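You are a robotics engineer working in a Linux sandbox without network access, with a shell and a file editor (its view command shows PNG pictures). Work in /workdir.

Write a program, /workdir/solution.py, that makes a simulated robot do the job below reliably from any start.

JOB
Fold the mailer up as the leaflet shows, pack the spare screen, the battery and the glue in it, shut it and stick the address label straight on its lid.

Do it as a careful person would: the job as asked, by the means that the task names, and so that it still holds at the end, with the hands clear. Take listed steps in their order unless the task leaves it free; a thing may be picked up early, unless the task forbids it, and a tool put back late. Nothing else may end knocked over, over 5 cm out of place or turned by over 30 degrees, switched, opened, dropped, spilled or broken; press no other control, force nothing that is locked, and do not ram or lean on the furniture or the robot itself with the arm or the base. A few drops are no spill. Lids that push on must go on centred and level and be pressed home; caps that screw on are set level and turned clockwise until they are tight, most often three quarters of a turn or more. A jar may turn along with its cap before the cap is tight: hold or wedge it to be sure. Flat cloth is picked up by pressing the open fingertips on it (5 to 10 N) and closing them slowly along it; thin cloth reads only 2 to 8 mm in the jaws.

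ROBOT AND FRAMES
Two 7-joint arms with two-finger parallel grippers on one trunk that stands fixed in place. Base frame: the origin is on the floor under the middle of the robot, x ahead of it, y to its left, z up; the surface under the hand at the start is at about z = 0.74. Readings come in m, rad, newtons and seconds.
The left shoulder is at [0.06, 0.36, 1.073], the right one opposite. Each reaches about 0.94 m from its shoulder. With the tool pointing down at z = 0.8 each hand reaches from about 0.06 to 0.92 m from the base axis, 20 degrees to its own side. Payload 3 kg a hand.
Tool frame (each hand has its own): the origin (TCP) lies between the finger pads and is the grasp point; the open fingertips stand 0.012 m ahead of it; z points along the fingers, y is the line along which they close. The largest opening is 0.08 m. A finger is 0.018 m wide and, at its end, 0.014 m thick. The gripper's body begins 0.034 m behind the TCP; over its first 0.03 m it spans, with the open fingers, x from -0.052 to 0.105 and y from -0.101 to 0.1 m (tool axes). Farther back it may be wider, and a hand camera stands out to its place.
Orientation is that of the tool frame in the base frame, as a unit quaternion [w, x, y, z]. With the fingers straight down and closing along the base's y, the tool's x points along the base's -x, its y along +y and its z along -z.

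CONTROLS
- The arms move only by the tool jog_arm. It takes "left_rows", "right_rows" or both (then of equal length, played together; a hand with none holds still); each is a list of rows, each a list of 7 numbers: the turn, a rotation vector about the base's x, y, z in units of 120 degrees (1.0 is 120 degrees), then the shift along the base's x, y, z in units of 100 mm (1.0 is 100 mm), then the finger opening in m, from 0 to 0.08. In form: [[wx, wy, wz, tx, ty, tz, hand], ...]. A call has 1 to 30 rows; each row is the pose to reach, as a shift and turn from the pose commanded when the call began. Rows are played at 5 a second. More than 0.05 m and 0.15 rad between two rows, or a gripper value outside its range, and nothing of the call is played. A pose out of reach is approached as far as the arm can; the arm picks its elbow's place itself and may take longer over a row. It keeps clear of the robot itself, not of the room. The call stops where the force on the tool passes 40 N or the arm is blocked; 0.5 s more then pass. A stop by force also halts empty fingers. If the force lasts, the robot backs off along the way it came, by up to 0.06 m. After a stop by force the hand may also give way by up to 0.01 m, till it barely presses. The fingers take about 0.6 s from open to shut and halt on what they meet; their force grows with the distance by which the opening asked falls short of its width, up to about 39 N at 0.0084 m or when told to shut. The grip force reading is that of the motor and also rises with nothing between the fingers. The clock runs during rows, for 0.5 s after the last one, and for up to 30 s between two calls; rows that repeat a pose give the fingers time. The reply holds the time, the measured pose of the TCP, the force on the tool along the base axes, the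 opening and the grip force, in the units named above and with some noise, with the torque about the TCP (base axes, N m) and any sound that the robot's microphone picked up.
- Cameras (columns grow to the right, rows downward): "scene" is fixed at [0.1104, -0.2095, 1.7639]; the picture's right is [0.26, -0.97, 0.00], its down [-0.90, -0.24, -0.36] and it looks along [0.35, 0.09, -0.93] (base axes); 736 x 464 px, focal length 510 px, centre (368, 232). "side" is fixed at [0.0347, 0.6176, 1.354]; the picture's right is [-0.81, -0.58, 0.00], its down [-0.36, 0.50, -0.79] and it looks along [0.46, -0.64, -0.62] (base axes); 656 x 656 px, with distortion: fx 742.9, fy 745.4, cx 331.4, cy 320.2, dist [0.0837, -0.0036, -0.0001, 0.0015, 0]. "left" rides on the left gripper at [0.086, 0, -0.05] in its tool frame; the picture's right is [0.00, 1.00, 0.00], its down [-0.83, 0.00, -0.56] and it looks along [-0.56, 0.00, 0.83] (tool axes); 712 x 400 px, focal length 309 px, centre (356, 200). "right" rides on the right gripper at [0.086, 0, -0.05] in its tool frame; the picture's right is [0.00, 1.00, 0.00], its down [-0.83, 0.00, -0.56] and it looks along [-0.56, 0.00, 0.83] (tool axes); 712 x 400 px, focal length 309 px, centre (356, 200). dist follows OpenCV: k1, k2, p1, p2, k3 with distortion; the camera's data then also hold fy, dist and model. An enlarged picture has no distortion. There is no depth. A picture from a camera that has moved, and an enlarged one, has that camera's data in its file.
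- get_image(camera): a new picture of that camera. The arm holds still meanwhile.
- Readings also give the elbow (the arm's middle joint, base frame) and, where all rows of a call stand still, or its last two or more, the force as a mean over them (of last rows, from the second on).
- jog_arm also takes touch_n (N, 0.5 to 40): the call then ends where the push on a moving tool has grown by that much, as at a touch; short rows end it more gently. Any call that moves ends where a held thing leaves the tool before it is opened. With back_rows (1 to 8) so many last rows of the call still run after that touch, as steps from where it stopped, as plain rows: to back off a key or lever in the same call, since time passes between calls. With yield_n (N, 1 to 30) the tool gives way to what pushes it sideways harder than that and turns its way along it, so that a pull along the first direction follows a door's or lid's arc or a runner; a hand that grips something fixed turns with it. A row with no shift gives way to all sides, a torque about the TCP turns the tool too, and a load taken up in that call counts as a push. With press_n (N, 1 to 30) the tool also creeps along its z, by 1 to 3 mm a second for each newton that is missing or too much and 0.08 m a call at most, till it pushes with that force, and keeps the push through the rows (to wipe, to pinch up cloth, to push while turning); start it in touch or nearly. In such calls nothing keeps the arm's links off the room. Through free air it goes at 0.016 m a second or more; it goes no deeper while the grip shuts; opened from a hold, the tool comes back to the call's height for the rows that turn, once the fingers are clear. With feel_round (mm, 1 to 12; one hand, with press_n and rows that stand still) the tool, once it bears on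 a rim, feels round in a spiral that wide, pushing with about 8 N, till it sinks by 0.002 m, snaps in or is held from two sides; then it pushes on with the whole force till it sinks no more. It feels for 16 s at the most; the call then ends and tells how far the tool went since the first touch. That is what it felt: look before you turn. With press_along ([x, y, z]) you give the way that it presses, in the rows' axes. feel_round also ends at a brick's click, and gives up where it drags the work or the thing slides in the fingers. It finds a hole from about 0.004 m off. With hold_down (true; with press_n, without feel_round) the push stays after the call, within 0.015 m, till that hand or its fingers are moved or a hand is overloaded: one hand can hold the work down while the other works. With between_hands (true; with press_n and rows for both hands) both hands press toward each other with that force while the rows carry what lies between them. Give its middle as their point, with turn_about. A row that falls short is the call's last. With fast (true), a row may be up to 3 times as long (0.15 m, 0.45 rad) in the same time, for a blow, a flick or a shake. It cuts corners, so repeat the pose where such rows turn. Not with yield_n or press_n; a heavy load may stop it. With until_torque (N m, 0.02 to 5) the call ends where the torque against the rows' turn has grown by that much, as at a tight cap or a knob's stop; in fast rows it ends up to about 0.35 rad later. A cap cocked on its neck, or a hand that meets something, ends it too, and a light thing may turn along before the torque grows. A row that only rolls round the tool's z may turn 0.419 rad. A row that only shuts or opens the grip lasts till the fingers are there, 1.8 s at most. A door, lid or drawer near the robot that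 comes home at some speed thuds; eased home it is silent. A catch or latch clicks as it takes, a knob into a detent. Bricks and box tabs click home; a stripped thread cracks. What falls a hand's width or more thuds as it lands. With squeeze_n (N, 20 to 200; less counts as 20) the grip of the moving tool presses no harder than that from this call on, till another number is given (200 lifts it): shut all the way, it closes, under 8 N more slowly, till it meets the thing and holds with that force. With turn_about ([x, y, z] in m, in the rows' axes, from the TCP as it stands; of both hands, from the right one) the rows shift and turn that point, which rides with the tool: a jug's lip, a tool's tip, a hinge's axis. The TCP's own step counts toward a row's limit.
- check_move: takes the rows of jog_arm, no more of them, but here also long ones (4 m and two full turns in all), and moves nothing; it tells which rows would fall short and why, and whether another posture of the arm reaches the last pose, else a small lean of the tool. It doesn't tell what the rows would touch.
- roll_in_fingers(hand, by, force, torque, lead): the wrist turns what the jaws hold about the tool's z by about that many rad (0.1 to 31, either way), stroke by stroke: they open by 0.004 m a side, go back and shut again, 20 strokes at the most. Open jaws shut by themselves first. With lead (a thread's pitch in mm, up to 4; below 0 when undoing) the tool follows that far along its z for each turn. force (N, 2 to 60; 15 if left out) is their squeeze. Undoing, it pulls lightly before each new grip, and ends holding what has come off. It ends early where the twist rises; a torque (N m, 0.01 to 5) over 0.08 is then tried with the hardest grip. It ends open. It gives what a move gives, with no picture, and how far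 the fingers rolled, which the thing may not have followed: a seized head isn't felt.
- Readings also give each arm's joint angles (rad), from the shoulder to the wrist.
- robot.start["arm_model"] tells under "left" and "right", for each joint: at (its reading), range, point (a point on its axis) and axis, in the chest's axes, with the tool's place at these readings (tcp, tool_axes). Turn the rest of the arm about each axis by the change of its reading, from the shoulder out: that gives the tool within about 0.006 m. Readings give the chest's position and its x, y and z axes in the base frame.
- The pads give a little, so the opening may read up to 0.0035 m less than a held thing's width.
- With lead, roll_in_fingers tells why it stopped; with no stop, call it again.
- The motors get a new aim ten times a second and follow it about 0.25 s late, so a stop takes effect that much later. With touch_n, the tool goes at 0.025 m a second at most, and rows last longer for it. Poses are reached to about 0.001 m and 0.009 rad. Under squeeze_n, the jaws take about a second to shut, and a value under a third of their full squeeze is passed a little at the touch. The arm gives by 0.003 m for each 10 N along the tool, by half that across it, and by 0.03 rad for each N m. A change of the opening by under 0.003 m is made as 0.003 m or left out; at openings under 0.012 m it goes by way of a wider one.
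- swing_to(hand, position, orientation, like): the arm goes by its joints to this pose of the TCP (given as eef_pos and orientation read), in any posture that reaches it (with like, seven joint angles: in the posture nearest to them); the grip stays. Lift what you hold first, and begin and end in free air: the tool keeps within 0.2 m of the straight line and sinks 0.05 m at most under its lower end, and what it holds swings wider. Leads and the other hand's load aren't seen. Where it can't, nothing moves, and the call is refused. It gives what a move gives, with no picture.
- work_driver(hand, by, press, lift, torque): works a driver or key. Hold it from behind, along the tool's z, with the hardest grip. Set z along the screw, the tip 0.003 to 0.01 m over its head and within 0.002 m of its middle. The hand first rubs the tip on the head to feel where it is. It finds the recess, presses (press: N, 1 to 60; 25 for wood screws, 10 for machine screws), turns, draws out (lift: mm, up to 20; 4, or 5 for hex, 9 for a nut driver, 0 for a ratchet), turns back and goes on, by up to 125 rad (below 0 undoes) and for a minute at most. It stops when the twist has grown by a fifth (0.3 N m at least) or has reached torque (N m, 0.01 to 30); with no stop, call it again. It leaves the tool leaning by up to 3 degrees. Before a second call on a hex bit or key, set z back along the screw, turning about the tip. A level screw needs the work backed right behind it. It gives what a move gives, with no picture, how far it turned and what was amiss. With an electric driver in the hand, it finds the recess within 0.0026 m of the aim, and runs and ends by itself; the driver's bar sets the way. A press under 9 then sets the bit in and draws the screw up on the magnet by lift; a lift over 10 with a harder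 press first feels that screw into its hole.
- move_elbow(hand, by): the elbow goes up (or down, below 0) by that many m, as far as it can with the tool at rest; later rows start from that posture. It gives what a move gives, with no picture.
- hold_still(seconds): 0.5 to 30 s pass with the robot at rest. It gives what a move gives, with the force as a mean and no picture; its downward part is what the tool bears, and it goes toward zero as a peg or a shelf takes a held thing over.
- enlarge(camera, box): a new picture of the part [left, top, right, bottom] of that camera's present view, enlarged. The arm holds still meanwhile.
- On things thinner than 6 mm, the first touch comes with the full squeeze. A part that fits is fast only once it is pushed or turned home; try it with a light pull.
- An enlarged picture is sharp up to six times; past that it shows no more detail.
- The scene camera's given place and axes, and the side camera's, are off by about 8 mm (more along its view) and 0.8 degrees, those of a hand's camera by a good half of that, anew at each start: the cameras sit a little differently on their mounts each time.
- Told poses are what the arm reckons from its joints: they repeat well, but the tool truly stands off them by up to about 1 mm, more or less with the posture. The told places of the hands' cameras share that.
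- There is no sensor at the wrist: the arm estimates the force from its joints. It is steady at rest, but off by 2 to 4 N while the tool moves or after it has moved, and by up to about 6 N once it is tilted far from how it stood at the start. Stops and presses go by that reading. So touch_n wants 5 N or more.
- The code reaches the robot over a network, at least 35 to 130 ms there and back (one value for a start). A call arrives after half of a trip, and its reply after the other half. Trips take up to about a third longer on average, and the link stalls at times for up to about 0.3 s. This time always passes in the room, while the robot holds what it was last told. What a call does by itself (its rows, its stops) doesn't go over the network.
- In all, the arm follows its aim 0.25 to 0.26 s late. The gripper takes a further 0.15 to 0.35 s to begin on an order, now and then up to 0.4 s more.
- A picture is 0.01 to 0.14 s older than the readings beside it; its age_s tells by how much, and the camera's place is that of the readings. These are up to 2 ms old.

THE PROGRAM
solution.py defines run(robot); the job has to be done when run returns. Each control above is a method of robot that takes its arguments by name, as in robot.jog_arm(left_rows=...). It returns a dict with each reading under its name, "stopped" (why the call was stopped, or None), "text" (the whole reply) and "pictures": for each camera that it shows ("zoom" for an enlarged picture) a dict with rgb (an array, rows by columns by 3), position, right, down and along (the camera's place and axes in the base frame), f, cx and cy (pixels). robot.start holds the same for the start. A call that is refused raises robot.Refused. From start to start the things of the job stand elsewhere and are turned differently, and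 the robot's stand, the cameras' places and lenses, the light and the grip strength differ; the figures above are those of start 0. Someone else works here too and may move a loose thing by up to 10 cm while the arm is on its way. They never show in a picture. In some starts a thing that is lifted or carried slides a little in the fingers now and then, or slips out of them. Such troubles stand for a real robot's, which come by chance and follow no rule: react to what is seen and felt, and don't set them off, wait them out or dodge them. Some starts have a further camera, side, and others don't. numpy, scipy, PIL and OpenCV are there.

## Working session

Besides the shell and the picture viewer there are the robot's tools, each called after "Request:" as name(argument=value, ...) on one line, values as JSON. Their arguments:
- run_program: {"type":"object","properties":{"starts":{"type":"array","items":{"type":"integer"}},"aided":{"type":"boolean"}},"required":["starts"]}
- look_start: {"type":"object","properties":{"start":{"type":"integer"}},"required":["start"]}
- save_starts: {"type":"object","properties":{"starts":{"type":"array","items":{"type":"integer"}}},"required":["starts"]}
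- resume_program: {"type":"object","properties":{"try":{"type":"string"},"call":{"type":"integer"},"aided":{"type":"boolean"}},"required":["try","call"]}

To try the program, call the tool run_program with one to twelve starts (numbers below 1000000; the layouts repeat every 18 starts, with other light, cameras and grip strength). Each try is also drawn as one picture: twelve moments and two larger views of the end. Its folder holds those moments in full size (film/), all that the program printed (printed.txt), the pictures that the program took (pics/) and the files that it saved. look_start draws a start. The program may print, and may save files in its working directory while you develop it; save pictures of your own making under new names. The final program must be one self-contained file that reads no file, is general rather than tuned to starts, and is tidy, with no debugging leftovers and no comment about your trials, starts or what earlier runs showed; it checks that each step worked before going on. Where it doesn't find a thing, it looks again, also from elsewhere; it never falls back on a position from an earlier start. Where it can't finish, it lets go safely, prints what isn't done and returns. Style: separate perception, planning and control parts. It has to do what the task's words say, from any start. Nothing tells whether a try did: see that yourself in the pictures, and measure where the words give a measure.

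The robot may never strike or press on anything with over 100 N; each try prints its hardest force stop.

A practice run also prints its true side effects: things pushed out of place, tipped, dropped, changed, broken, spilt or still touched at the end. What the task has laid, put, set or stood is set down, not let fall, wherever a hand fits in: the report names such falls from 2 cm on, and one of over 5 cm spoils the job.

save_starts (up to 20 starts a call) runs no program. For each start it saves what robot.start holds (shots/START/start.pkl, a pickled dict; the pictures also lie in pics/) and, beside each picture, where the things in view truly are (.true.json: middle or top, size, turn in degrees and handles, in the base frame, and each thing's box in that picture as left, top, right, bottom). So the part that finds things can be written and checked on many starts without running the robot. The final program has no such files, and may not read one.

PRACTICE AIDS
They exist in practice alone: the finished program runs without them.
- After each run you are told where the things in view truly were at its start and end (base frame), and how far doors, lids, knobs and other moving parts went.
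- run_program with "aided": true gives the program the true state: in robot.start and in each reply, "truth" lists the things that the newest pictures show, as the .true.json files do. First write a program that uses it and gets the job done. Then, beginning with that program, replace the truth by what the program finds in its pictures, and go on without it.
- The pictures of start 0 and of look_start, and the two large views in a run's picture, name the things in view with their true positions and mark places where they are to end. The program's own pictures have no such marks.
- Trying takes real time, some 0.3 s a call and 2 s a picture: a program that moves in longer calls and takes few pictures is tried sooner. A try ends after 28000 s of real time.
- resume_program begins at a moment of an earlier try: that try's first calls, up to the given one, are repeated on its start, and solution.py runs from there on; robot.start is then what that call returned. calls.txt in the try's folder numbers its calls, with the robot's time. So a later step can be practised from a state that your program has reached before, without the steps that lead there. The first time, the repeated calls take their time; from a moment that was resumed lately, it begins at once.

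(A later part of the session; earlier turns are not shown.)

View /workdir/pics/scene_a.png

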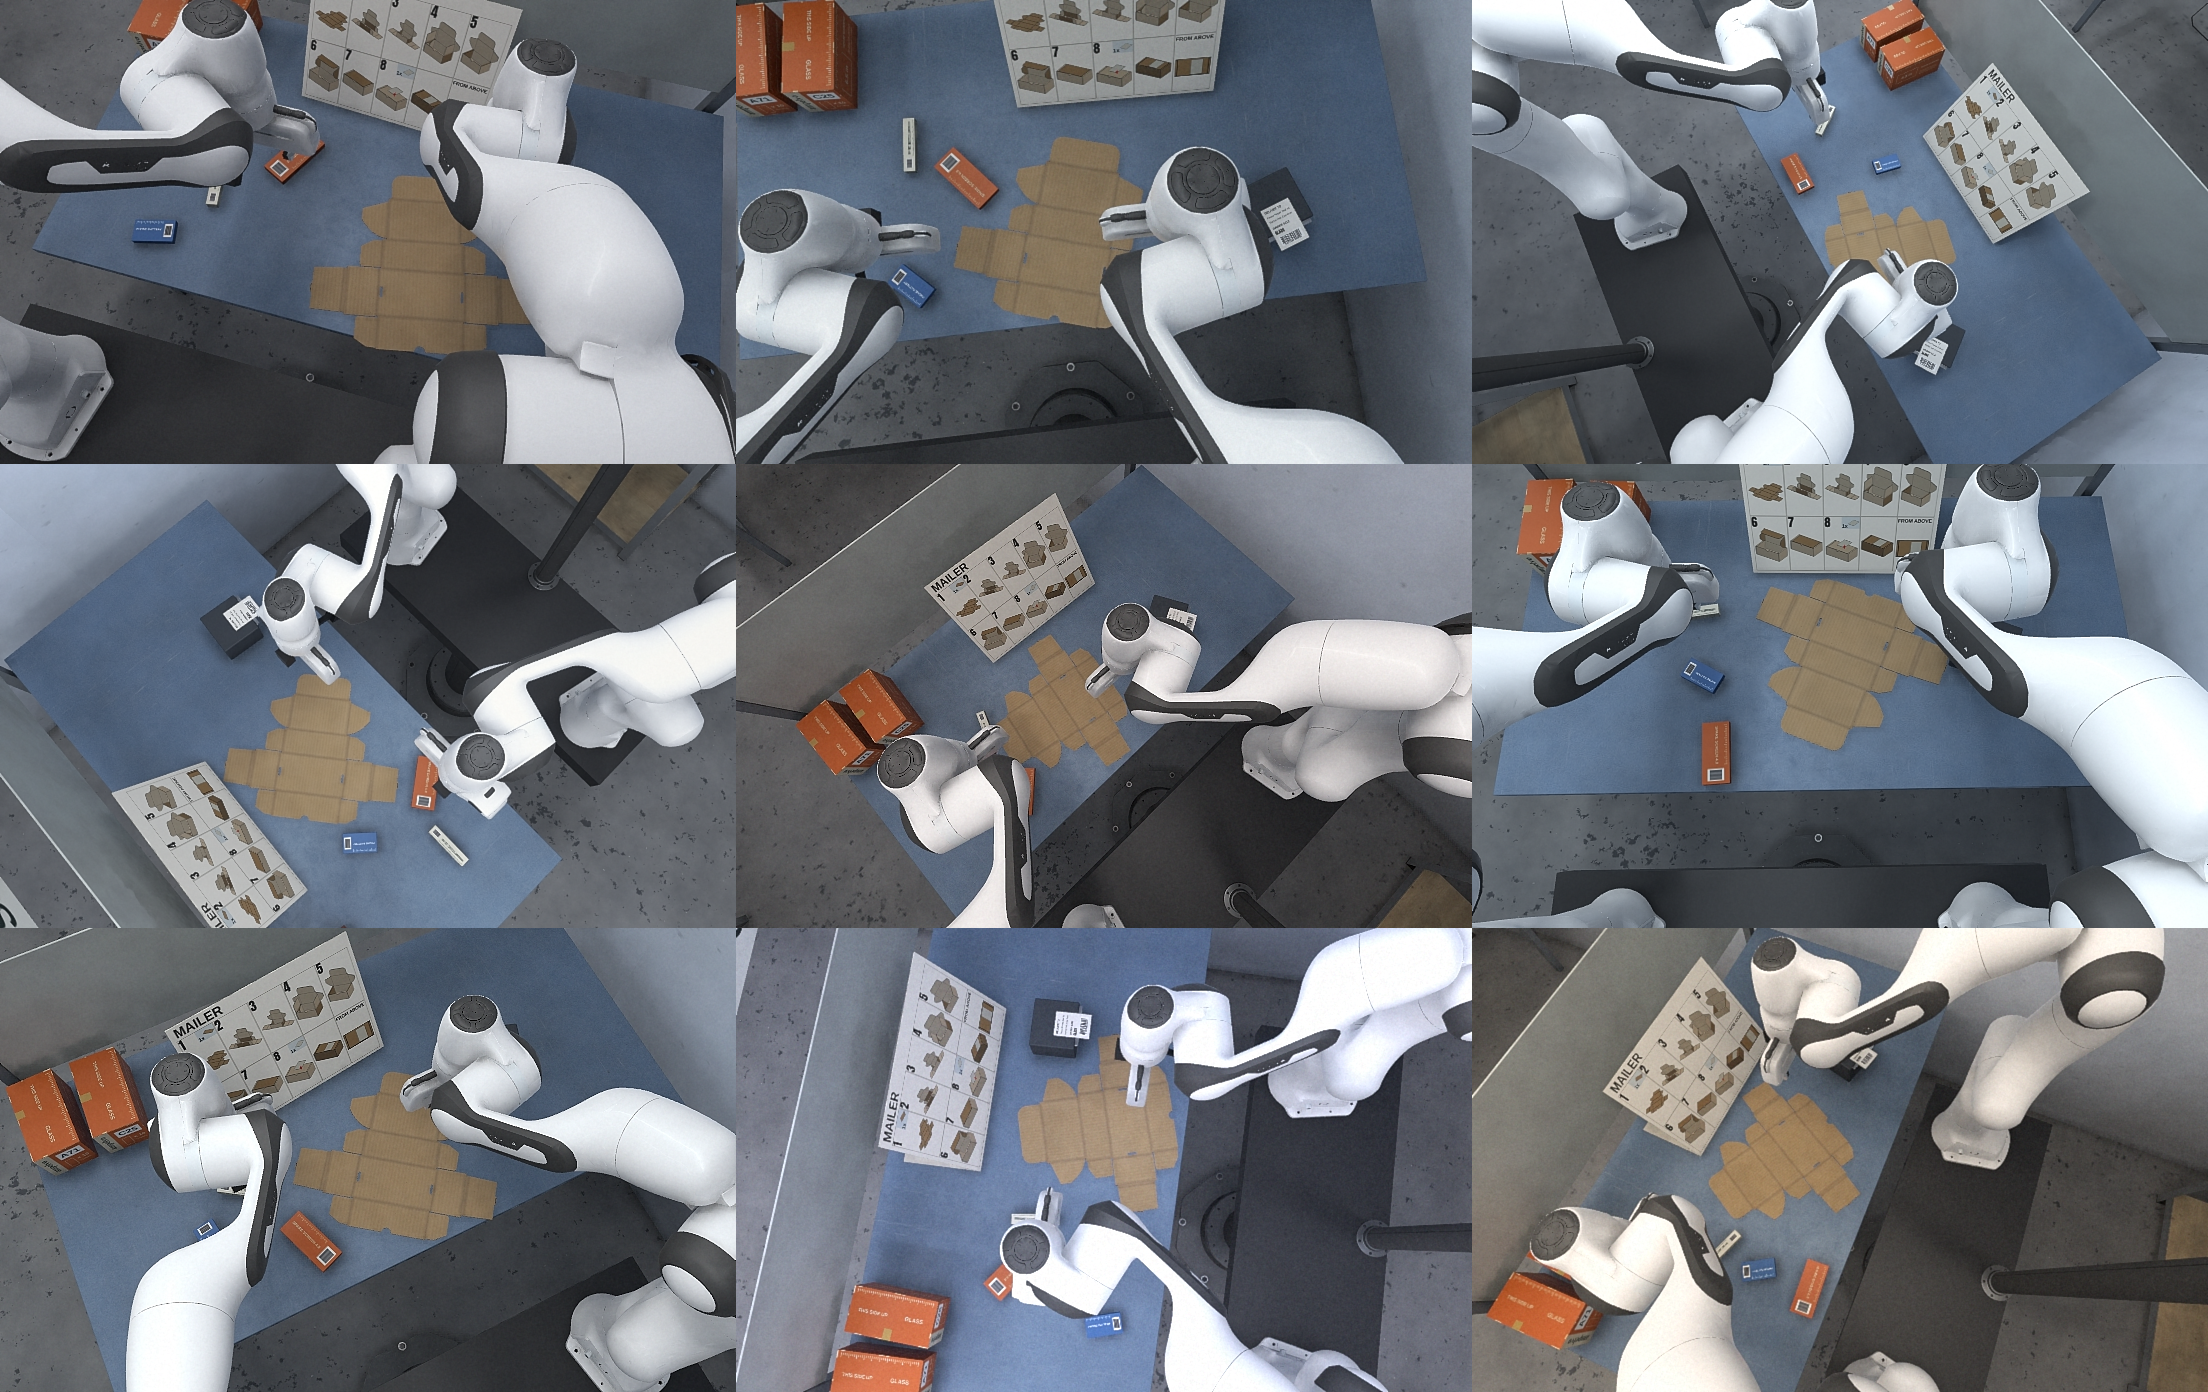

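View /workdir/pics/scene_b.png

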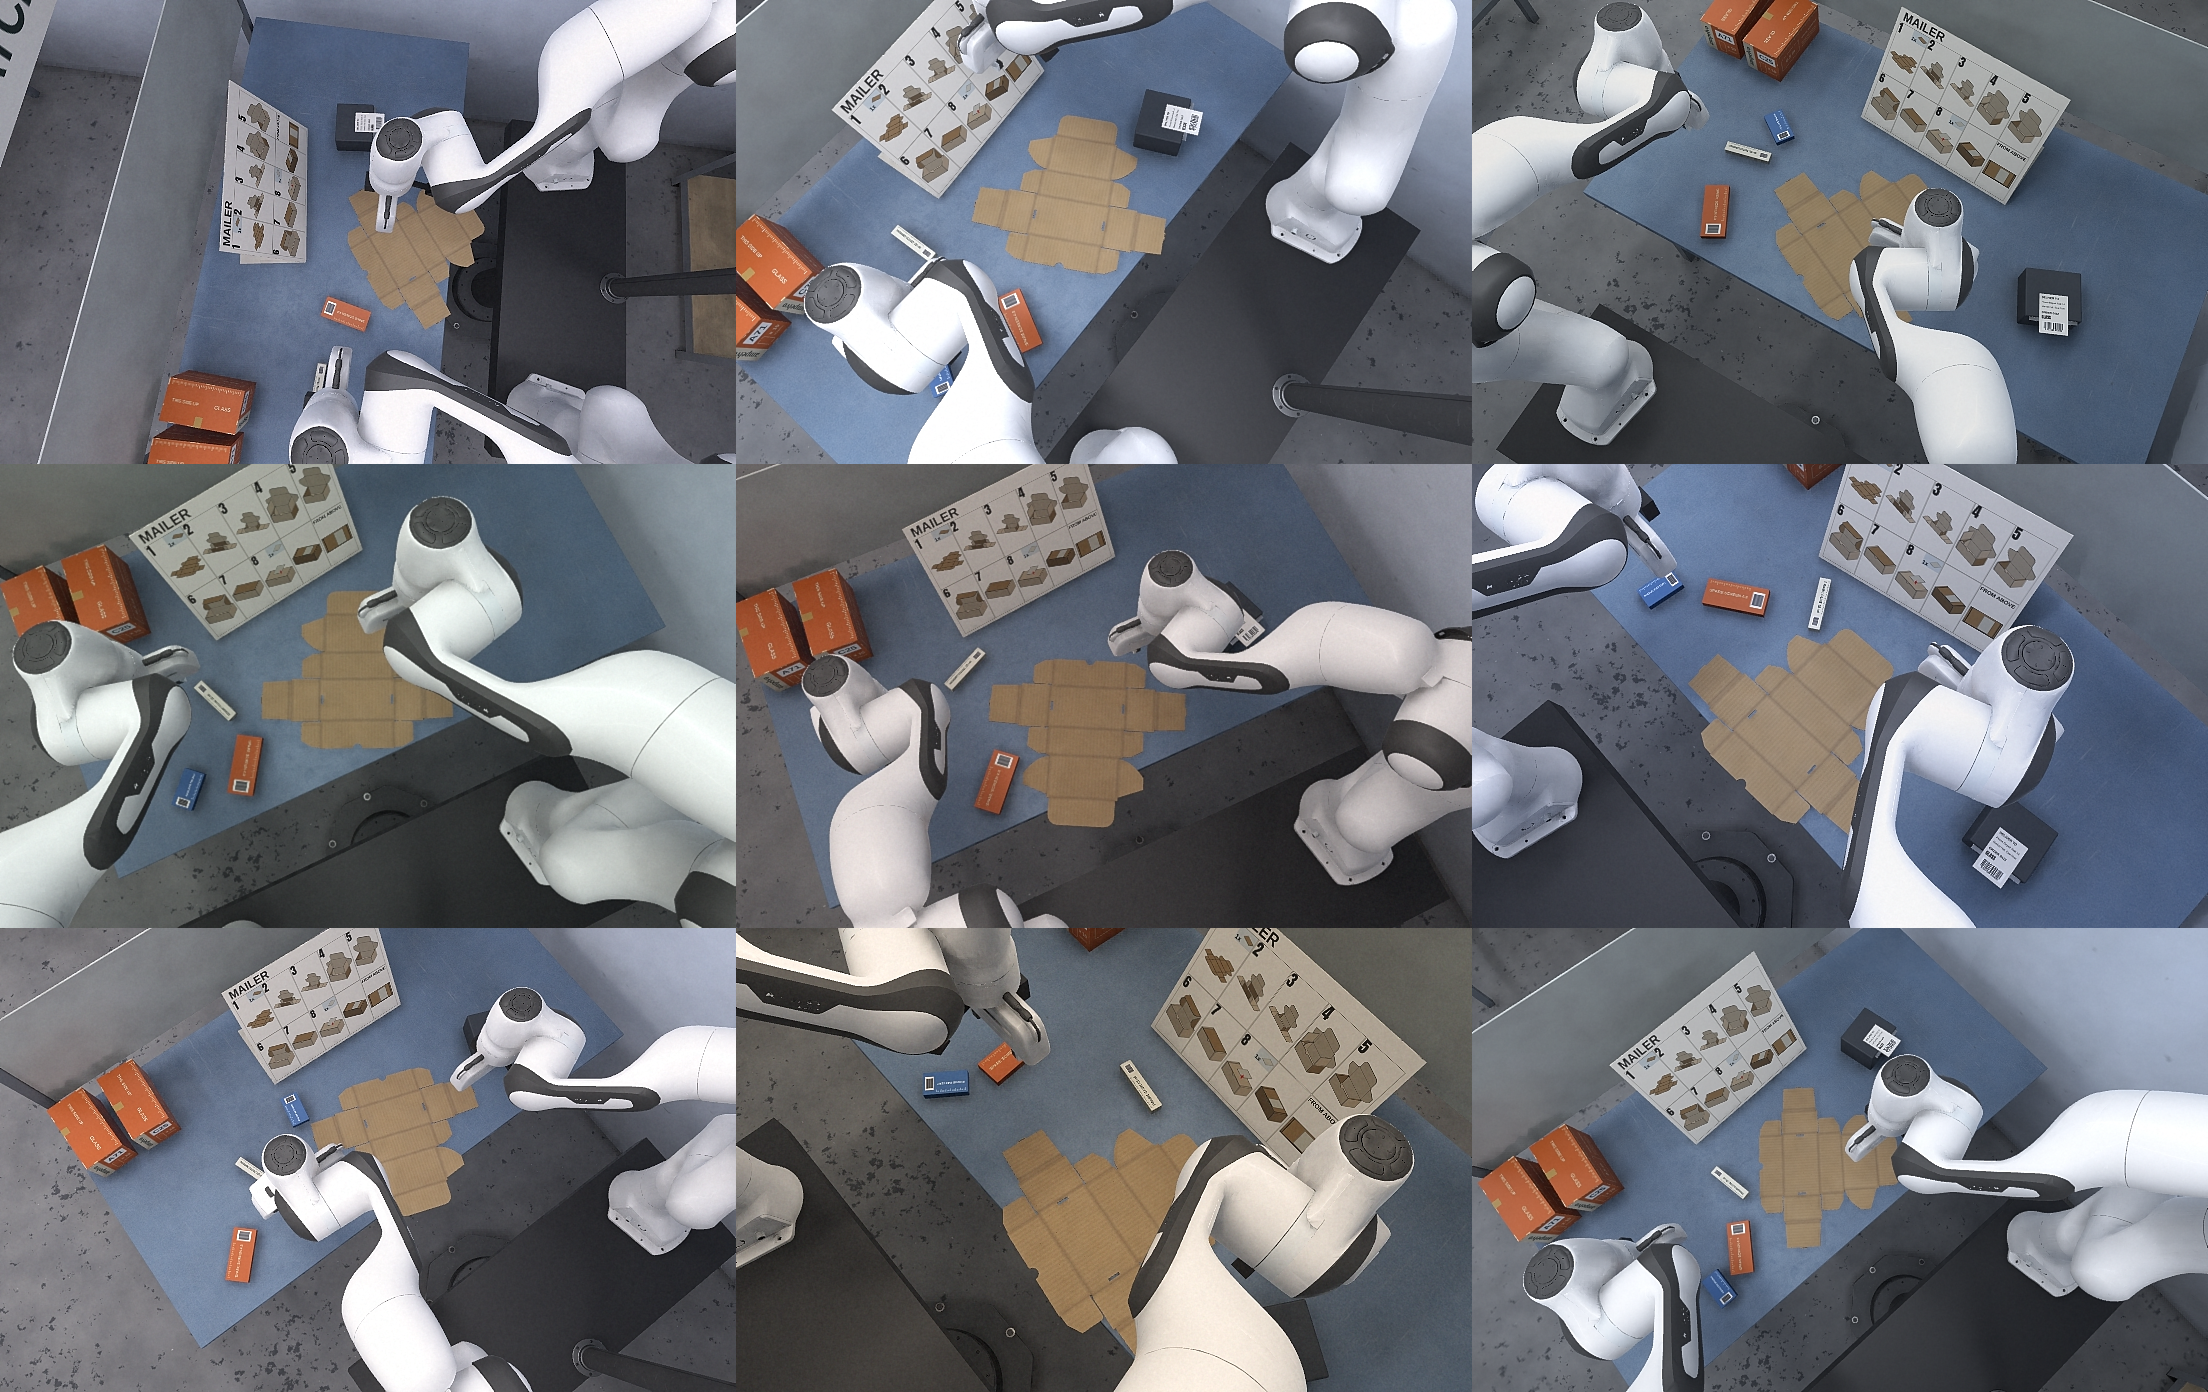

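```bash
cd /workdir; cat > tab.py <<'E'
import json,glob,pickle,numpy as np
for i in range(18):
    T={}
    for f in glob.glob(f'shots/{i}/pics/*.true.json'):
        for t in json.load(open(f))['things']: T[t['name']]=t
    s=pickle.load(open(f'shots/{i}/start.pkl','rb'))
    print('---',i,list(s['pictures']),'L',s['left_eef_pos'],'R',s['right_eef_pos'],'chest',s['chest position'],s['chest axes'][0], 'scene',s['pictures']['scene']['position'],s['pictures']['scene']['f'],s['pictures']['left']['f'],s['pictures']['left']['rgb'].shape)
    print('   ',' | '.join(f"{n}: {T[n]['centre']} {T[n]['yaw']} {T[n]['size']}" for n in ['mailer','label feeder','address label'] if n in T))
    print('   ',' | '.join(f"{n}: {T[n]['centre']} {T[n]['yaw']} {T[n]['size']}" for n in ['spare screen','battery','glue'] if n in T))
    print('   ',[n for n in T if n not in ['mailer','label feeder','address label','spare screen','battery','glue'] and not n.startswith('mailer')])
E
python3 tab.py
```

```text
--- 0 ['scene', 'right', 'left', 'side'] L [0.4812, 0.0633, 1.0219] R [0.5578, -0.3124, 0.9875] chest [0.0, 0.0001, 1.073] [1.0, 0.0004, 0.0] scene [ 0.1104 -0.2095  1.7639] 510.3 309.0 (400, 712, 3)
    mailer: [0.383, -0.259, 0.741] -79.0 [0.176, 0.098, 0.003] | label feeder: [0.598, -0.463, 0.777] -72.0 [0.12, 0.118, 0.075] | address label: [0.559, -0.475, 0.815] -72.0 [0.06, 0.085, 0.0]
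    spare screen: [0.617, 0.084, 0.748] 152.0 [0.132, 0.058, 0.016] | battery: [0.368, 0.312, 0.748] -76.0 [0.085, 0.048, 0.016] | glue: [0.512, 0.228, 0.749] -170.0 [0.115, 0.024, 0.018]
    []
--- 1 ['scene', 'right', 'left', 'side'] L [0.5147, 0.1907, 1.0012] R [0.4969, -0.2514, 1.0454] chest [0.0001, -0.0, 1.0731] [1.0, 0.0004, 0.0] scene [ 0.3881 -0.148   1.8269] 532.3 309.0 (400, 712, 3)
    mailer: [0.484, -0.069, 0.741] -106.0 [0.176, 0.098, 0.003] | address label: [0.508, -0.504, 0.815] -70.0 [0.06, 0.085, 0.0]
    spare screen: [0.687, 0.115, 0.748] 41.0 [0.132, 0.058, 0.016] | battery: [0.476, 0.242, 0.748] 47.0 [0.085, 0.048, 0.016] | glue: [0.771, 0.228, 0.749] 178.0 [0.115, 0.024, 0.018]
    []
--- 2 ['scene', 'right', 'left', 'side'] L [0.5557, 0.2773, 1.0778] R [0.5342, -0.2332, 0.9872] chest [-0.0001, 0.0001, 1.073] [1.0, 0.0004, 0.0] scene [ 0.3757 -0.2141  1.8037] 351.5 309.0 (400, 712, 3)
    mailer: [0.545, -0.087, 0.741] -106.0 [0.176, 0.098, 0.003] | label feeder: [0.587, -0.379, 0.777] -57.0 [0.12, 0.118, 0.075] | address label: [0.553, -0.402, 0.815] -57.0 [0.06, 0.085, 0.0]
    spare screen: [0.489, 0.268, 0.748] -91.0 [0.132, 0.058, 0.016] | battery: [0.759, 0.155, 0.748] 168.0 [0.085, 0.048, 0.016] | glue: [0.662, 0.393, 0.749] 37.0 [0.115, 0.024, 0.018]
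    []
--- 3 ['scene', 'right', 'left', 'side'] L [0.4786, 0.2096, 1.0833] R [0.5185, -0.1907, 1.06] chest [-0.0, -0.0, 1.0729] [1.0, 0.0, 0.0] scene [0.6664 0.1662 2.1847] 554.1 309.0 (400, 712, 3)
    mailer: [0.685, -0.036, 0.741] 130.0 [0.176, 0.098, 0.003] | address label: [0.53, -0.467, 0.815] -95.0 [0.06, 0.085, 0.0]
    spare screen: [0.485, 0.183, 0.748] 38.0 [0.132, 0.058, 0.016] | battery: [0.709, 0.174, 0.748] -41.0 [0.085, 0.048, 0.016] | glue: [0.554, 0.331, 0.749] -89.0 [0.115, 0.024, 0.018]
    []
--- 4 ['scene', 'right', 'left', 'side'] L [0.5405, 0.2285, 1.0271] R [0.4888, -0.1599, 0.9825] chest [-0.0001, -0.0, 1.0729] [1.0, 0.0004, 0.0] scene [0.333  0.0218 1.8047] 349.2 309.0 (400, 712, 3)
    mailer: [0.56, -0.055, 0.741] -9.0 [0.176, 0.098, 0.003] | address label: [0.508, -0.436, 0.815] -61.0 [0.06, 0.085, 0.0]
    spare screen: [0.46, 0.245, 0.748] 136.0 [0.132, 0.058, 0.016] | battery: [0.589, 0.327, 0.748] 67.0 [0.085, 0.048, 0.016] | glue: [0.672, 0.209, 0.749] -19.0 [0.115, 0.024, 0.018]
    []
--- 5 ['scene', 'right', 'left', 'side'] L [0.6303, 0.2239, 0.986] R [0.6121, -0.2695, 1.0372] chest [0.0002, 0.0001, 1.073] [1.0, 0.0, 0.0] scene [ 0.2293 -0.073   1.7784] 484.2 309.0 (400, 712, 3)
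    mailer: [0.67, -0.112, 0.741] 68.0 [0.176, 0.098, 0.003] | label feeder: [0.616, -0.401, 0.777] -112.0 [0.12, 0.118, 0.075] | address label: [0.578, -0.385, 0.815] -112.0 [0.06, 0.085, 0.0]
    spare screen: [0.399, 0.184, 0.748] -177.0 [0.132, 0.058, 0.016] | battery: [0.572, 0.224, 0.748] 61.0 [0.085, 0.048, 0.016] | glue: [0.724, 0.252, 0.749] 98.0 [0.115, 0.024, 0.018]
    []
--- 6 ['scene', 'right', 'left', 'side'] L [0.6372, 0.1807, 1.079] R [0.58, -0.2338, 1.0114] chest [-0.0, -0.0, 1.073] [1.0, 0.0004, 0.0] scene [0.2119 0.1187 2.0989] 637.4 309.0 (400, 712, 3)
    mailer: [0.531, -0.107, 0.741] -126.0 [0.176, 0.098, 0.003] | address label: [0.657, -0.429, 0.815] -108.0 [0.06, 0.085, 0.0]
    spare screen: [0.491, 0.115, 0.748] -160.0 [0.132, 0.058, 0.016] | battery: [0.584, 0.305, 0.748] 9.0 [0.085, 0.048, 0.016] | glue: [0.658, 0.202, 0.749] 57.0 [0.115, 0.024, 0.018]
    []
--- 7 ['scene', 'right', 'left', 'side'] L [0.5772, 0.1275, 1.0638] R [0.4534, -0.2588, 1.034] chest [0.0, 0.0, 1.0728] [1.0, 0.0, 0.0] scene [0.4665 0.0984 2.1626] 585.7 309.0 (400, 712, 3)
    mailer: [0.464, -0.197, 0.741] -74.0 [0.176, 0.098, 0.003] | address label: [0.627, -0.396, 0.815] -88.0 [0.06, 0.085, 0.0]
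    spare screen: [0.684, 0.207, 0.748] 54.0 [0.132, 0.058, 0.016] | battery: [0.449, 0.296, 0.748] -163.0 [0.085, 0.048, 0.016] | glue: [0.647, 0.075, 0.749] -172.0 [0.115, 0.024, 0.018]
    []
--- 8 ['scene', 'right', 'left', 'side'] L [0.5903, 0.2476, 0.9776] R [0.4968, -0.2462, 1.0293] chest [0.0, 0.0001, 1.073] [1.0, 0.0004, 0.0] scene [0.2327 0.1679 1.7728] 383.3 309.0 (400, 712, 3)
    mailer: [0.467, -0.15, 0.741] -29.0 [0.176, 0.098, 0.003] | label feeder: [0.442, -0.459, 0.777] -104.0 [0.12, 0.118, 0.075] | address label: [0.402, -0.449, 0.815] -104.0 [0.06, 0.085, 0.0]
    spare screen: [0.279, 0.196, 0.748] 94.0 [0.132, 0.058, 0.016] | battery: [0.417, 0.206, 0.748] 31.0 [0.085, 0.048, 0.016] | glue: [0.527, 0.197, 0.749] -110.0 [0.115, 0.024, 0.018]
    ['sealed ampelvo carton']
--- 9 ['scene', 'right', 'left', 'side'] L [0.5823, 0.3214, 1.0653] R [0.5328, -0.1139, 1.0117] chest [0.0002, 0.0, 1.0729] [1.0, 0.0004, 0.0] scene [0.5559 0.1385 1.8211] 369.3 309.0 (400, 712, 3)
    mailer: [0.473, -0.015, 0.741] 127.0 [0.176, 0.098, 0.003] | address label: [0.606, -0.382, 0.815] -84.0 [0.06, 0.085, 0.0]
    spare screen: [0.601, 0.174, 0.748] -12.0 [0.132, 0.058, 0.016] | battery: [0.47, 0.315, 0.748] 137.0 [0.085, 0.048, 0.016] | glue: [0.648, 0.372, 0.749] -92.0 [0.115, 0.024, 0.018]
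    []
--- 10 ['scene', 'right', 'left', 'side'] L [0.4739, 0.3387, 0.9954] R [0.6723, -0.1327, 1.055] chest [-0.0001, 0.0, 1.0729] [1.0, 0.0, 0.0] scene [0.1867 0.2081 1.8314] 484.9 309.0 (400, 712, 3)
    mailer: [0.455, 0.001, 0.741] -151.0 [0.176, 0.098, 0.003] | address label: [0.389, -0.336, 0.815] -65.0 [0.06, 0.085, 0.0]
    spare screen: [0.39, 0.249, 0.748] -26.0 [0.132, 0.058, 0.016] | battery: [0.448, 0.439, 0.748] 153.0 [0.085, 0.048, 0.016] | glue: [0.692, 0.268, 0.749] -177.0 [0.115, 0.024, 0.018]
    []
--- 11 ['scene', 'right', 'left', 'side'] L [0.5219, 0.4511, 1.0695] R [0.5005, -0.116, 1.0035] chest [0.0002, 0.0001, 1.073] [1.0, 0.0004, 0.0] scene [ 0.1112 -0.1893  2.1411] 637.4 309.0 (400, 712, 3)
    mailer: [0.534, 0.073, 0.741] -117.0 [0.176, 0.098, 0.003] | address label: [0.608, -0.403, 0.815] -68.0 [0.06, 0.085, 0.0]
    spare screen: [0.478, 0.383, 0.748] -152.0 [0.132, 0.058, 0.016] | battery: [0.749, 0.369, 0.748] -127.0 [0.085, 0.048, 0.016] | glue: [0.65, 0.398, 0.749] -78.0 [0.115, 0.024, 0.018]
    []
--- 12 ['scene', 'right', 'left', 'side'] L [0.5971, 0.2356, 0.993] R [0.5208, -0.2393, 1.0448] chest [0.0001, 0.0, 1.0732] [1.0, 0.0, 0.0] scene [ 0.3069 -0.0565  1.7979] 449.0 309.0 (400, 712, 3)
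    mailer: [0.465, -0.097, 0.741] -114.0 [0.176, 0.098, 0.003] | address label: [0.615, -0.414, 0.815] -86.0 [0.06, 0.085, 0.0]
    spare screen: [0.432, 0.197, 0.748] 148.0 [0.132, 0.058, 0.016] | battery: [0.435, 0.334, 0.748] 138.0 [0.085, 0.048, 0.016] | glue: [0.598, 0.205, 0.749] 23.0 [0.115, 0.024, 0.018]
    []
--- 13 ['scene', 'right', 'left', 'side'] L [0.5481, 0.4039, 0.9939] R [0.5047, -0.1313, 0.9778] chest [-0.0001, 0.0002, 1.073] [1.0, 0.0, 0.0] scene [0.108  0.1563 2.1388] 637.4 309.0 (400, 712, 3)
    mailer: [0.496, 0.03, 0.741] 63.0 [0.176, 0.098, 0.003] | label feeder: [0.547, -0.347, 0.777] -72.0 [0.12, 0.118, 0.075] | address label: [0.508, -0.359, 0.815] -72.0 [0.06, 0.085, 0.0]
    spare screen: [0.421, 0.281, 0.748] -41.0 [0.132, 0.058, 0.016] | battery: [0.619, 0.418, 0.748] -108.0 [0.085, 0.048, 0.016] | glue: [0.695, 0.252, 0.749] -63.0 [0.115, 0.024, 0.018]
    []
--- 14 ['scene', 'right', 'left', 'side'] L [0.482, 0.44, 1.0421] R [0.6518, -0.1186, 1.0624] chest [-0.0002, 0.0, 1.073] [1.0, 0.0, 0.0] scene [ 0.3992 -0.1107  1.8484] 566.2 309.0 (400, 712, 3)
    mailer: [0.449, 0.106, 0.741] -86.0 [0.176, 0.098, 0.003] | label feeder: [0.628, -0.32, 0.777] -82.0 [0.12, 0.118, 0.075] | address label: [0.588, -0.326, 0.815] -82.0 [0.06, 0.085, 0.0]
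    spare screen: [0.583, 0.398, 0.748] -55.0 [0.132, 0.058, 0.016] | battery: [0.48, 0.523, 0.748] -6.0 [0.085, 0.048, 0.016] | glue: [0.7, 0.265, 0.749] -145.0 [0.115, 0.024, 0.018]
    []
--- 15 ['scene', 'right', 'left', 'side'] L [0.5335, 0.3215, 1.0371] R [0.5152, -0.1559, 1.0191] chest [0.0001, -0.0, 1.073] [1.0, 0.0, 0.0] scene [0.283  0.3383 2.1762] 555.1 309.0 (400, 712, 3)
    mailer: [0.611, 0.008, 0.741] 71.0 [0.176, 0.098, 0.003] | label feeder: [0.625, -0.33, 0.777] -112.0 [0.12, 0.118, 0.075] | address label: [0.587, -0.315, 0.815] -112.0 [0.06, 0.085, 0.0]
    spare screen: [0.547, 0.543, 0.748] -43.0 [0.132, 0.058, 0.016] | battery: [0.782, 0.215, 0.748] -11.0 [0.085, 0.048, 0.016] | glue: [0.699, 0.396, 0.749] -160.0 [0.115, 0.024, 0.018]
    []
--- 16 ['scene', 'right', 'left', 'side'] L [0.5077, 0.1785, 1.0409] R [0.6103, -0.2867, 0.9935] chest [0.0001, 0.0001, 1.073] [1.0, 0.0, 0.0] scene [ 0.2871 -0.2582  1.7542] 582.8 309.0 (400, 712, 3)
    mailer: [0.447, -0.078, 0.741] -98.0 [0.176, 0.098, 0.003] | label feeder: [0.545, -0.416, 0.777] -121.0 [0.12, 0.118, 0.075] | address label: [0.511, -0.395, 0.815] -121.0 [0.06, 0.085, 0.0]
    spare screen: [0.584, 0.296, 0.748] 4.0 [0.132, 0.058, 0.016] | battery: [0.446, 0.33, 0.748] 143.0 [0.085, 0.048, 0.016] | glue: [0.721, 0.075, 0.749] 79.0 [0.115, 0.024, 0.018]
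    []
--- 17 ['scene', 'right', 'left', 'side'] L [0.5907, 0.3559, 0.9836] R [0.494, -0.184, 0.9825] chest [0.0001, -0.0001, 1.0731] [1.0, 0.0004, 0.0] scene [0.3651 0.0496 1.789 ] 390.6 309.0 (400, 712, 3)
    mailer: [0.612, -0.018, 0.741] 143.0 [0.176, 0.098, 0.003] | address label: [0.722, -0.404, 0.815] -76.0 [0.06, 0.085, 0.0]
    spare screen: [0.541, 0.242, 0.748] -32.0 [0.132, 0.058, 0.016] | battery: [0.493, 0.343, 0.748] -179.0 [0.085, 0.048, 0.016] | glue: [0.694, 0.16, 0.749] 12.0 [0.115, 0.024, 0.018]
    []
```

```bash
cd /workdir; cat > solution.py <<'E'
import numpy as np, os, sys, time
from PIL import Image
def run(robot):
    print(os.getcwd(), os.listdir('.'), [a for a in dir(robot) if not a.startswith('_')])
    print(robot.start.get('truth'))
    r=robot.enlarge(camera='scene', box=[165,0,365,110])
    print({k:(v if k!='pictures' else None) for k,v in r.items()})
    print({k:(v if k!='rgb' else v.shape) for k,v in r['pictures']['zoom'].items()})
    r=robot.enlarge(camera='scene', box=[185,70,365,180])
    r=robot.enlarge(camera='scene', box=[245,185,465,375])
    r=robot.enlarge(camera='scene', box=[245,185,355,280])
    r=robot.jog_arm(left_rows=[[0,0,0,0,0,0.1,0.08]])
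    print({k:(v if k!='pictures' else list(v)) for k,v in r.items()})
    r=robot.check_move(left_rows=[[0,0,0,0,0,0.1,0.08],[0,0,0,9,0,0.1,0.08]])
    print({k:(v if k!='pictures' else list(v)) for k,v in r.items()})
    r=robot.get_image(camera='side')
    print({k:(v if k!='pictures' else list(v)) for k,v in r.items()})
E
```

```text
(no output)
```

Request:
run_program(starts=[13], aided=true)

```text
start 13: the program ran to its end; ended at 1 s after 7 calls; force stops 0; side effects: none; picture: runs/002_start13/film.png
truly, at the start (base frame, m): mailer middle [0.496, 0.03, 0.741], turned 63.0 degrees; spare screen middle [0.421, 0.281, 0.748], turned -41.0 degrees; mailer inside top [0.493, 0.032, 0.743], turned 63.0 degrees; battery middle [0.619, 0.418, 0.748], turned -108.0 degrees; glue middle [0.695, 0.252, 0.749], turned -63.0 degrees; address label middle [0.508, -0.359, 0.815], turned -72.0 degrees; mailer left front ear middle [0.518, -0.101, 0.741], turned to -0.0 degrees (shut 90.0, open 0.0); mailer left wall top middle [0.424, -0.109, 0.741], turned to -0.0 degrees (shut 90.0, open 0.0); mailer left outer wall middle [0.441, -0.077, 0.741], turned to -0.0 degrees (shut 90.0, open 0.0); mailer left inner wall middle [0.408, -0.14, 0.741], turned to -0.0 degrees (shut 90.0, open 0.0); mailer front wall middle [0.568, -0.007, 0.741], turned to 0.0 degrees (shut 90.0, open 0.0); mailer left back ear middle [0.376, -0.028, 0.741], turned to 0.0 degrees (shut 90.0, open 0.0); label feeder middle [0.547, -0.347, 0.777], turned -72.0 degrees; mailer back wall middle [0.424, 0.068, 0.741], turned to -0.0 degrees (shut 90.0, open 0.0); mailer right inner wall middle [0.584, 0.201, 0.741], turned to -0.0 degrees (shut 90.0, open 0.0); mailer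 left lid wing middle [0.307, 0.015, 0.741], turned to 0.0 degrees (shut 90.0, open 0.0)
truly, at the end (base frame, m): mailer middle [0.496, 0.03, 0.741], turned 63.0 degrees; spare screen middle [0.421, 0.281, 0.748], turned -41.0 degrees; mailer inside top [0.493, 0.032, 0.743], turned 63.0 degrees; battery middle [0.619, 0.418, 0.748], turned -108.0 degrees; glue middle [0.695, 0.252, 0.749], turned -63.0 degrees; address label middle [0.508, -0.359, 0.815], turned -72.0 degrees; mailer left front ear middle [0.518, -0.101, 0.741], turned to -0.0 degrees (shut 90.0, open 0.0); mailer left wall top middle [0.424, -0.109, 0.741], turned to -0.0 degrees (shut 90.0, open 0.0); mailer left outer wall middle [0.441, -0.077, 0.741], turned to -0.0 degrees (shut 90.0, open 0.0); mailer left inner wall middle [0.408, -0.14, 0.741], turned to -0.0 degrees (shut 90.0, open 0.0); mailer front wall middle [0.568, -0.007, 0.741], turned to 0.0 degrees (shut 90.0, open 0.0); mailer left back ear middle [0.376, -0.028, 0.741], turned to 0.0 degrees (shut 90.0, open 0.0); label feeder middle [0.547, -0.347, 0.777], turned -72.0 degrees; mailer back wall middle [0.424, 0.068, 0.741], turned to -0.0 degrees (shut 90.0, open 0.0); mailer right inner wall middle [0.584, 0.201, 0.741], turned to -0.0 degrees (shut 90.0, open 0.0); mailer left lid wing middle [0.307, 0.015, 0.741], turned to 0.0 degrees (shut 90.0, open 0.0)
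truly, parts that move: mailer left front ear turns from 90 (shut) to 0 (open) degrees: -0 at the start, -0 to -0 on the way, -0 at the end; mailer left wall top turns from 90 (shut) to 0 (open) degrees: -0 at the start, -0 to -0 on the way, -0 at the end; mailer left outer wall turns from 90 (shut) to 0 (open) degrees: -0 at the start, -0 to -0 on the way, -0 at the end; mailer left inner wall turns from 90 (shut) to 0 (open) degrees: -0 at the start, -0 to -0 on the way, -0 at the end; mailer front wall turns from 90 (shut) to 0 (open) degrees: 0 at the start, 0 to 0 on the way, 0 at the end; mailer left back ear turns from 90 (shut) to 0 (open) degrees: 0 at the start, 0 to 0 on the way, 0 at the end; mailer back wall turns from 90 (shut) to 0 (open) degrees: -0 at the start, -0 to -0 on the way, -0 at the end; mailer right inner wall turns from 90 (shut) to 0 (open) degrees: -0 at the start, -0 to -0 on the way, -0 at the end
'top': [0.493, 0.032, 0.743], 'size': [0.132, 0.071], 'yaw': 63.0}, {'name': 'battery', 'centre': [0.619, 0.418, 0.748], 'size': [0.085, 0.048, 0.016], 'yaw': -108.0, 'tilt': 0, 'foot_top_z': [0.74, 0.756]}, {'name': 'glue', 'centre': [0.695, 0.252, 0.749], 'size': [0.115, 0.024, 0.018], 'yaw': -63.0, 'tilt': 0, 'foot_top_z': [0.74, 0.758]}, {'name': 'address label', 'centre': [0.508, -0.359, 0.815], 'size': [0.06, 0.085, 0.0], 'yaw': -72.0, 'tilt': 0, 'foot_top_z': [0.814, 0.816]}, {'name': 'mailer left front ear', 'centre': [0.518, -0.101, 0.741], 'handles': [[0.508, -0.113, 0.741]], 'moves': 'turns', 'axis': [-0.89, 0.46, 0.0], 'pivot': [0.53, -0.083, 0.741], 'now': -0.0, 'shut_open': [90.0, 0.0]}, {'name': 'mailer left wall top', 'centre': [0.424, -0.109, 0.741], 'moves': 'turns', 'axis': [-0.89, 0.46, 0.0], 'pivot': [0.426, -0.106, 0.741],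 'now': -0.0, 'shut_open': [90.0, 0.0]}, {'name': 'mailer left outer wall', 'centre': [0.441, -0.077, 0.741], 'moves': 'turns', 'axis': [-0.89, 0.46, 0.0], 'pivot': [0.456, -0.048, 0.741], 'now': -0.0, 'shut_open': [90.0, 0.0]}, {'name': 'mailer left inner wall', 'centre': [0.408, -0.14, 0.741], 'handles': [[0.397, -0.162, 0.741]], 'moves': 'turns', 'axis': [-0.89, 0.46, 0.0], 'pivot': [0.423, -0.112, 0.741], 'now': -0.0, 'shut_open': [90.0, 0.0]}, {'name': 'mailer front wall', 'centre': [0.568, -0.007, 0.741], 'moves': 'turns', 'axis': [-0.46, -0.89, 0.0], 'pivot': [0.54, 0.008, 0.741], 'now': 0.0, 'shut_open': [90.0, 0.0]}, {'name': 'mailer left back ear', 'centre': [0.376, -0.028, 0.741], 'handles': [[0.372, -0.043, 0.741]], 'moves': 'turns', 'axis': [-0.89, 0.46, 0.0], 'pivot': [0.384, -0.007, 0.741], 'now': 0.0, 'shut_open': [90.0, 0.0]}, {'name': 'label feeder', 'centre': [0.547, -0.347, 0.777], 'size': [0.12, 0.118, 0.075], 'yaw': -72.0, 'tilt': 0, 'foot_top_z': [0.74, 0.815]}, {'name': 'mailer back wall', 'centre': [0.424, 0.068, 0.741], 'moves': 'turns', 'axis': [0.46, 0.89, 0.0], 'pivot': [0.453, 0.053, 0.741], 'now': -0.0, 'shut_open': [90.0, 0.0]}, {'name': 'mailer right inner wall', 'centre': [0.584, 0.201, 0.741], 'handles': [[0.595, 0.222, 0.741]], 'moves': 'turns', 'axis': [0.89, -0.46, 0.0], 'pivot': [0.57, 0.173, 0.741], 'now': -0.0, 'shut_open': [90.0, 0.0]}, {'name': 'mailer left lid wing', 'centre': [0.307, 0.015, 0.741], 'handles': [[0.288, -0.003, 0.741]], 'moves': 'turns', 'axis': [-0.89, 0.46, 0.0], 'pivot': [0.319, 0.035, 0.741], 'now': 0.0, 'shut_open': [90.0, 0.0]}], 'pictures': ['side']}
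```

```bash
cd /workdir; ls -R runs | head -50; cut -c1-900 runs/002_start13/printed.txt; cat runs/002_start13/calls.txt
```

```text
runs:
002_start13

runs/002_start13:
calls.txt
film
film.png
pics
printed.txt
solution.py

runs/002_start13/film:
00_0s.png
01_0s.png
02_0s.png
03_0s.png
04_0s.png
05_0s.png
06_1s.png
07_1s.png
08_1s.png
09_1s.png
10_1s.png
11_1s.png

runs/002_start13/pics:
000_left.json
000_left.png
000_right.json
000_right.png
000_scene.json
000_scene.png
000_side.json
000_side.png
001_zoom.json
001_zoom.png
002_zoom.json
002_zoom.png
003_zoom.json
003_zoom.png
004_zoom.json
004_zoom.png
007_side.json
007_side.png
/workdir/runs/002_start13 ['.link', 'solution.py', 'printed.txt', 'pics'] ['Refused', 'start']
[{'name': 'mailer', 'centre': [0.496, 0.03, 0.741], 'size': [0.176, 0.098, 0.003], 'yaw': 63.0, 'tilt': 0, 'foot_top_z': [0.74, 0.743]}, {'name': 'spare screen', 'centre': [0.421, 0.281, 0.748], 'size': [0.132, 0.058, 0.016], 'yaw': -41.0, 'tilt': 0, 'foot_top_z': [0.74, 0.756]}, {'name': 'mailer inside', 'top': [0.493, 0.032, 0.743], 'size': [0.132, 0.071], 'yaw': 63.0}, {'name': 'battery', 'centre': [0.619, 0.418, 0.748], 'size': [0.085, 0.048, 0.016], 'yaw': -108.0, 'tilt': 0, 'foot_top_z': [0.74, 0.756]}, {'name': 'glue', 'centre': [0.695, 0.252, 0.749], 'size': [0.115, 0.024, 0.018], 'yaw': -63.0, 'tilt': 0, 'foot_top_z': [0.74, 0.758]}, {'name': 'address label', 'centre': [0.508, -0.359, 0.815], 'size': [0.06, 0.085, 0.0], 'yaw': -72.0, 'tilt': 0, 'foot_top_z': [0.814, 0.816]}, {'name': 'mailer left front ear', 'centre': [0.518, -0.101, 0.741], 'handles': [[0.508, -0.113, 0.741]], 
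{'stopped': None, 'text': '3.68 times; it has an f, cx and cy of its own', '3.68 times; it has an f, cx and cy of its own': '', 'truth': [{'name': 'mailer', 'centre': [0.496, 0.03, 0.741], 'size': [0.176, 0.098, 0.003], 'yaw': 63.0, 'tilt': 0, 'foot_top_z': [0.74, 0.743]}, {'name': 'spare screen', 'centre': [0.421, 0.281, 0.748], 'size': [0.132, 0.058, 0.016], 'yaw': -41.0, 'tilt': 0, 'foot_top_z': [0.74, 0.756]}, {'name': 'mailer inside', 'top': [0.493, 0.032, 0.743], 'size': [0.132, 0.071], 'yaw': 63.0}, {'name': 'battery', 'centre': [0.619, 0.418, 0.748], 'size': [0.085, 0.048, 0.016], 'yaw': -108.0, 'tilt': 0, 'foot_top_z': [0.74, 0.756]}, {'name': 'glue', 'centre': [0.695, 0.252, 0.749], 'size': [0.115, 0.024, 0.018], 'yaw': -63.0, 'tilt': 0, 'foot_top_z': [0.74, 0.758]}, {'name': 'address label', 'centre': [0.508, -0.359, 0.815], 'size': [0.06, 0.085, 0.0], 'yaw': -72.0, 'tilt': 0,
{'position': array([0.108 , 0.1563, 2.1388]), 'right': array([-0.4171, -0.9088,  0.    ]), 'down': array([-0.8687,  0.3987, -0.2941]), 'along': array([ 0.2673, -0.1227, -0.9558]), 'f': 2345.7, 'cx': 747.0, 'cy': 853.8, 'age_s': 0.041, 'rgb': (464, 736, 3)}
{'stopped': None, 'text': "time_s: 1.1\nleft_eef_pos: [0.5479, 0.4038, 1.0037]\nleft_orientation: [0.0, 0.0, 1.0, 0.0]\nleft_contact_force: [1.0, -1.7, 1.3]\nleft_wrist_torque: [-0.12, 0.13, -0.14]\nleft_opening: 0.08\nleft_gripper_force: 0.1\nleft_joint angles: [-0.117, -0.086, 0.026, 2.356, 0.003, 0.871, -0.093]\nleft_elbow: [0.1149, 0.3641, 1.3951]\nright_eef_pos: [0.5048, -0.1313, 0.9777]\nright_orientation: [0.0, 0.0, 1.0, 0.0]\nright_contact_force: [0.5, 0.2, -0.3]\nright_wrist_torque: [-0.01, 0.06, -0.02]\nright_opening: 0.08\nright_gripper_force: 0.0\nright_joint angles: [0.344, -0.017, 0.131, 2.349, 0.003, 0.808, 0.473]\nright_elbow: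 [0.1279, -0.3241, 1.39]\nleft joints allow a turn about the tool's z of: [3.491, -2.094]\nchest position: [0.0, 0.0002, 1.073]\nchest axes: [[1.0, 0.0, -0.0001], [0.0, 1.0, 0.0], [0.0001, 0.0, 1.0]]", 'time_s': 1.1, 'left_eef_pos': [0.5479, 0.4038, 
{'stopped': None, 'text': 'left hand would fall short: row 2 (row 2: the arm is stretched; short by 0.597 m and 0.0 rad; no clear posture reaches the last pose from here)', 'left hand would fall short': 'row 2 (row 2: the arm is stretched; short by 0.597 m and 0.0 rad; no clear posture reaches the last pose from here)', 'truth': [{'name': 'mailer', 'centre': [0.496, 0.03, 0.741], 'size': [0.176, 0.098, 0.003], 'yaw': 63.0, 'tilt': 0, 'foot_top_z': [0.74, 0.743]}, {'name': 'spare screen', 'centre': [0.421, 0.281, 0.748], 'size': [0.132, 0.058, 0.016], 'yaw': -41.0, 'tilt': 0, 'foot_top_z': [0.74, 0.756]}, {'name': 'mailer inside', 'top': [0.493, 0.032, 0.743], 'size': [0.132, 0.071], 'yaw': 63.0}, {'name': 'battery', 'centre': [0.619, 0.418, 0.748], 'size': [0.085, 0.048, 0.016], 'yaw': -108.0, 'tilt': 0, 'foot_top_z': [0.74, 0.756]}, {'name': 'glue', 'centre': [0.695, 0.252, 0.749], 'siz
{'stopped': None, 'text': 'taken', 'taken': '', 'truth': [{'name': 'mailer', 'centre': [0.496, 0.03, 0.741], 'size': [0.176, 0.098, 0.003], 'yaw': 63.0, 'tilt': 0, 'foot_top_z': [0.74, 0.743]}, {'name': 'spare screen', 'centre': [0.421, 0.281, 0.748], 'size': [0.132, 0.058, 0.016], 'yaw': -41.0, 'tilt': 0, 'foot_top_z': [0.74, 0.756]}, {'name': 'mailer inside', 'top': [0.493, 0.032, 0.743], 'size': [0.132, 0.071], 'yaw': 63.0}, {'name': 'battery', 'centre': [0.619, 0.418, 0.748], 'size': [0.085, 0.048, 0.016], 'yaw': -108.0, 'tilt': 0, 'foot_top_z': [0.74, 0.756]}, {'name': 'glue', 'centre': [0.695, 0.252, 0.749], 'size': [0.115, 0.024, 0.018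], 'yaw': -63.0, 'tilt': 0, 'foot_top_z': [0.74, 0.758]}, {'name': 'address label', 'centre': [0.508, -0.359, 0.815], 'size': [0.06, 0.085, 0.0], 'yaw': -72.0, 'tilt': 0, 'foot_top_z': [0.814, 0.816]}, {'name': 'mailer left front ear', 'centre': [0.5
1 0.1 s enlarge
2 0.2 s enlarge
3 0.2 s enlarge
4 0.3 s enlarge
5 1.1 s jog_arm
6 1.2 s check_move
7 1.3 s get_image
```

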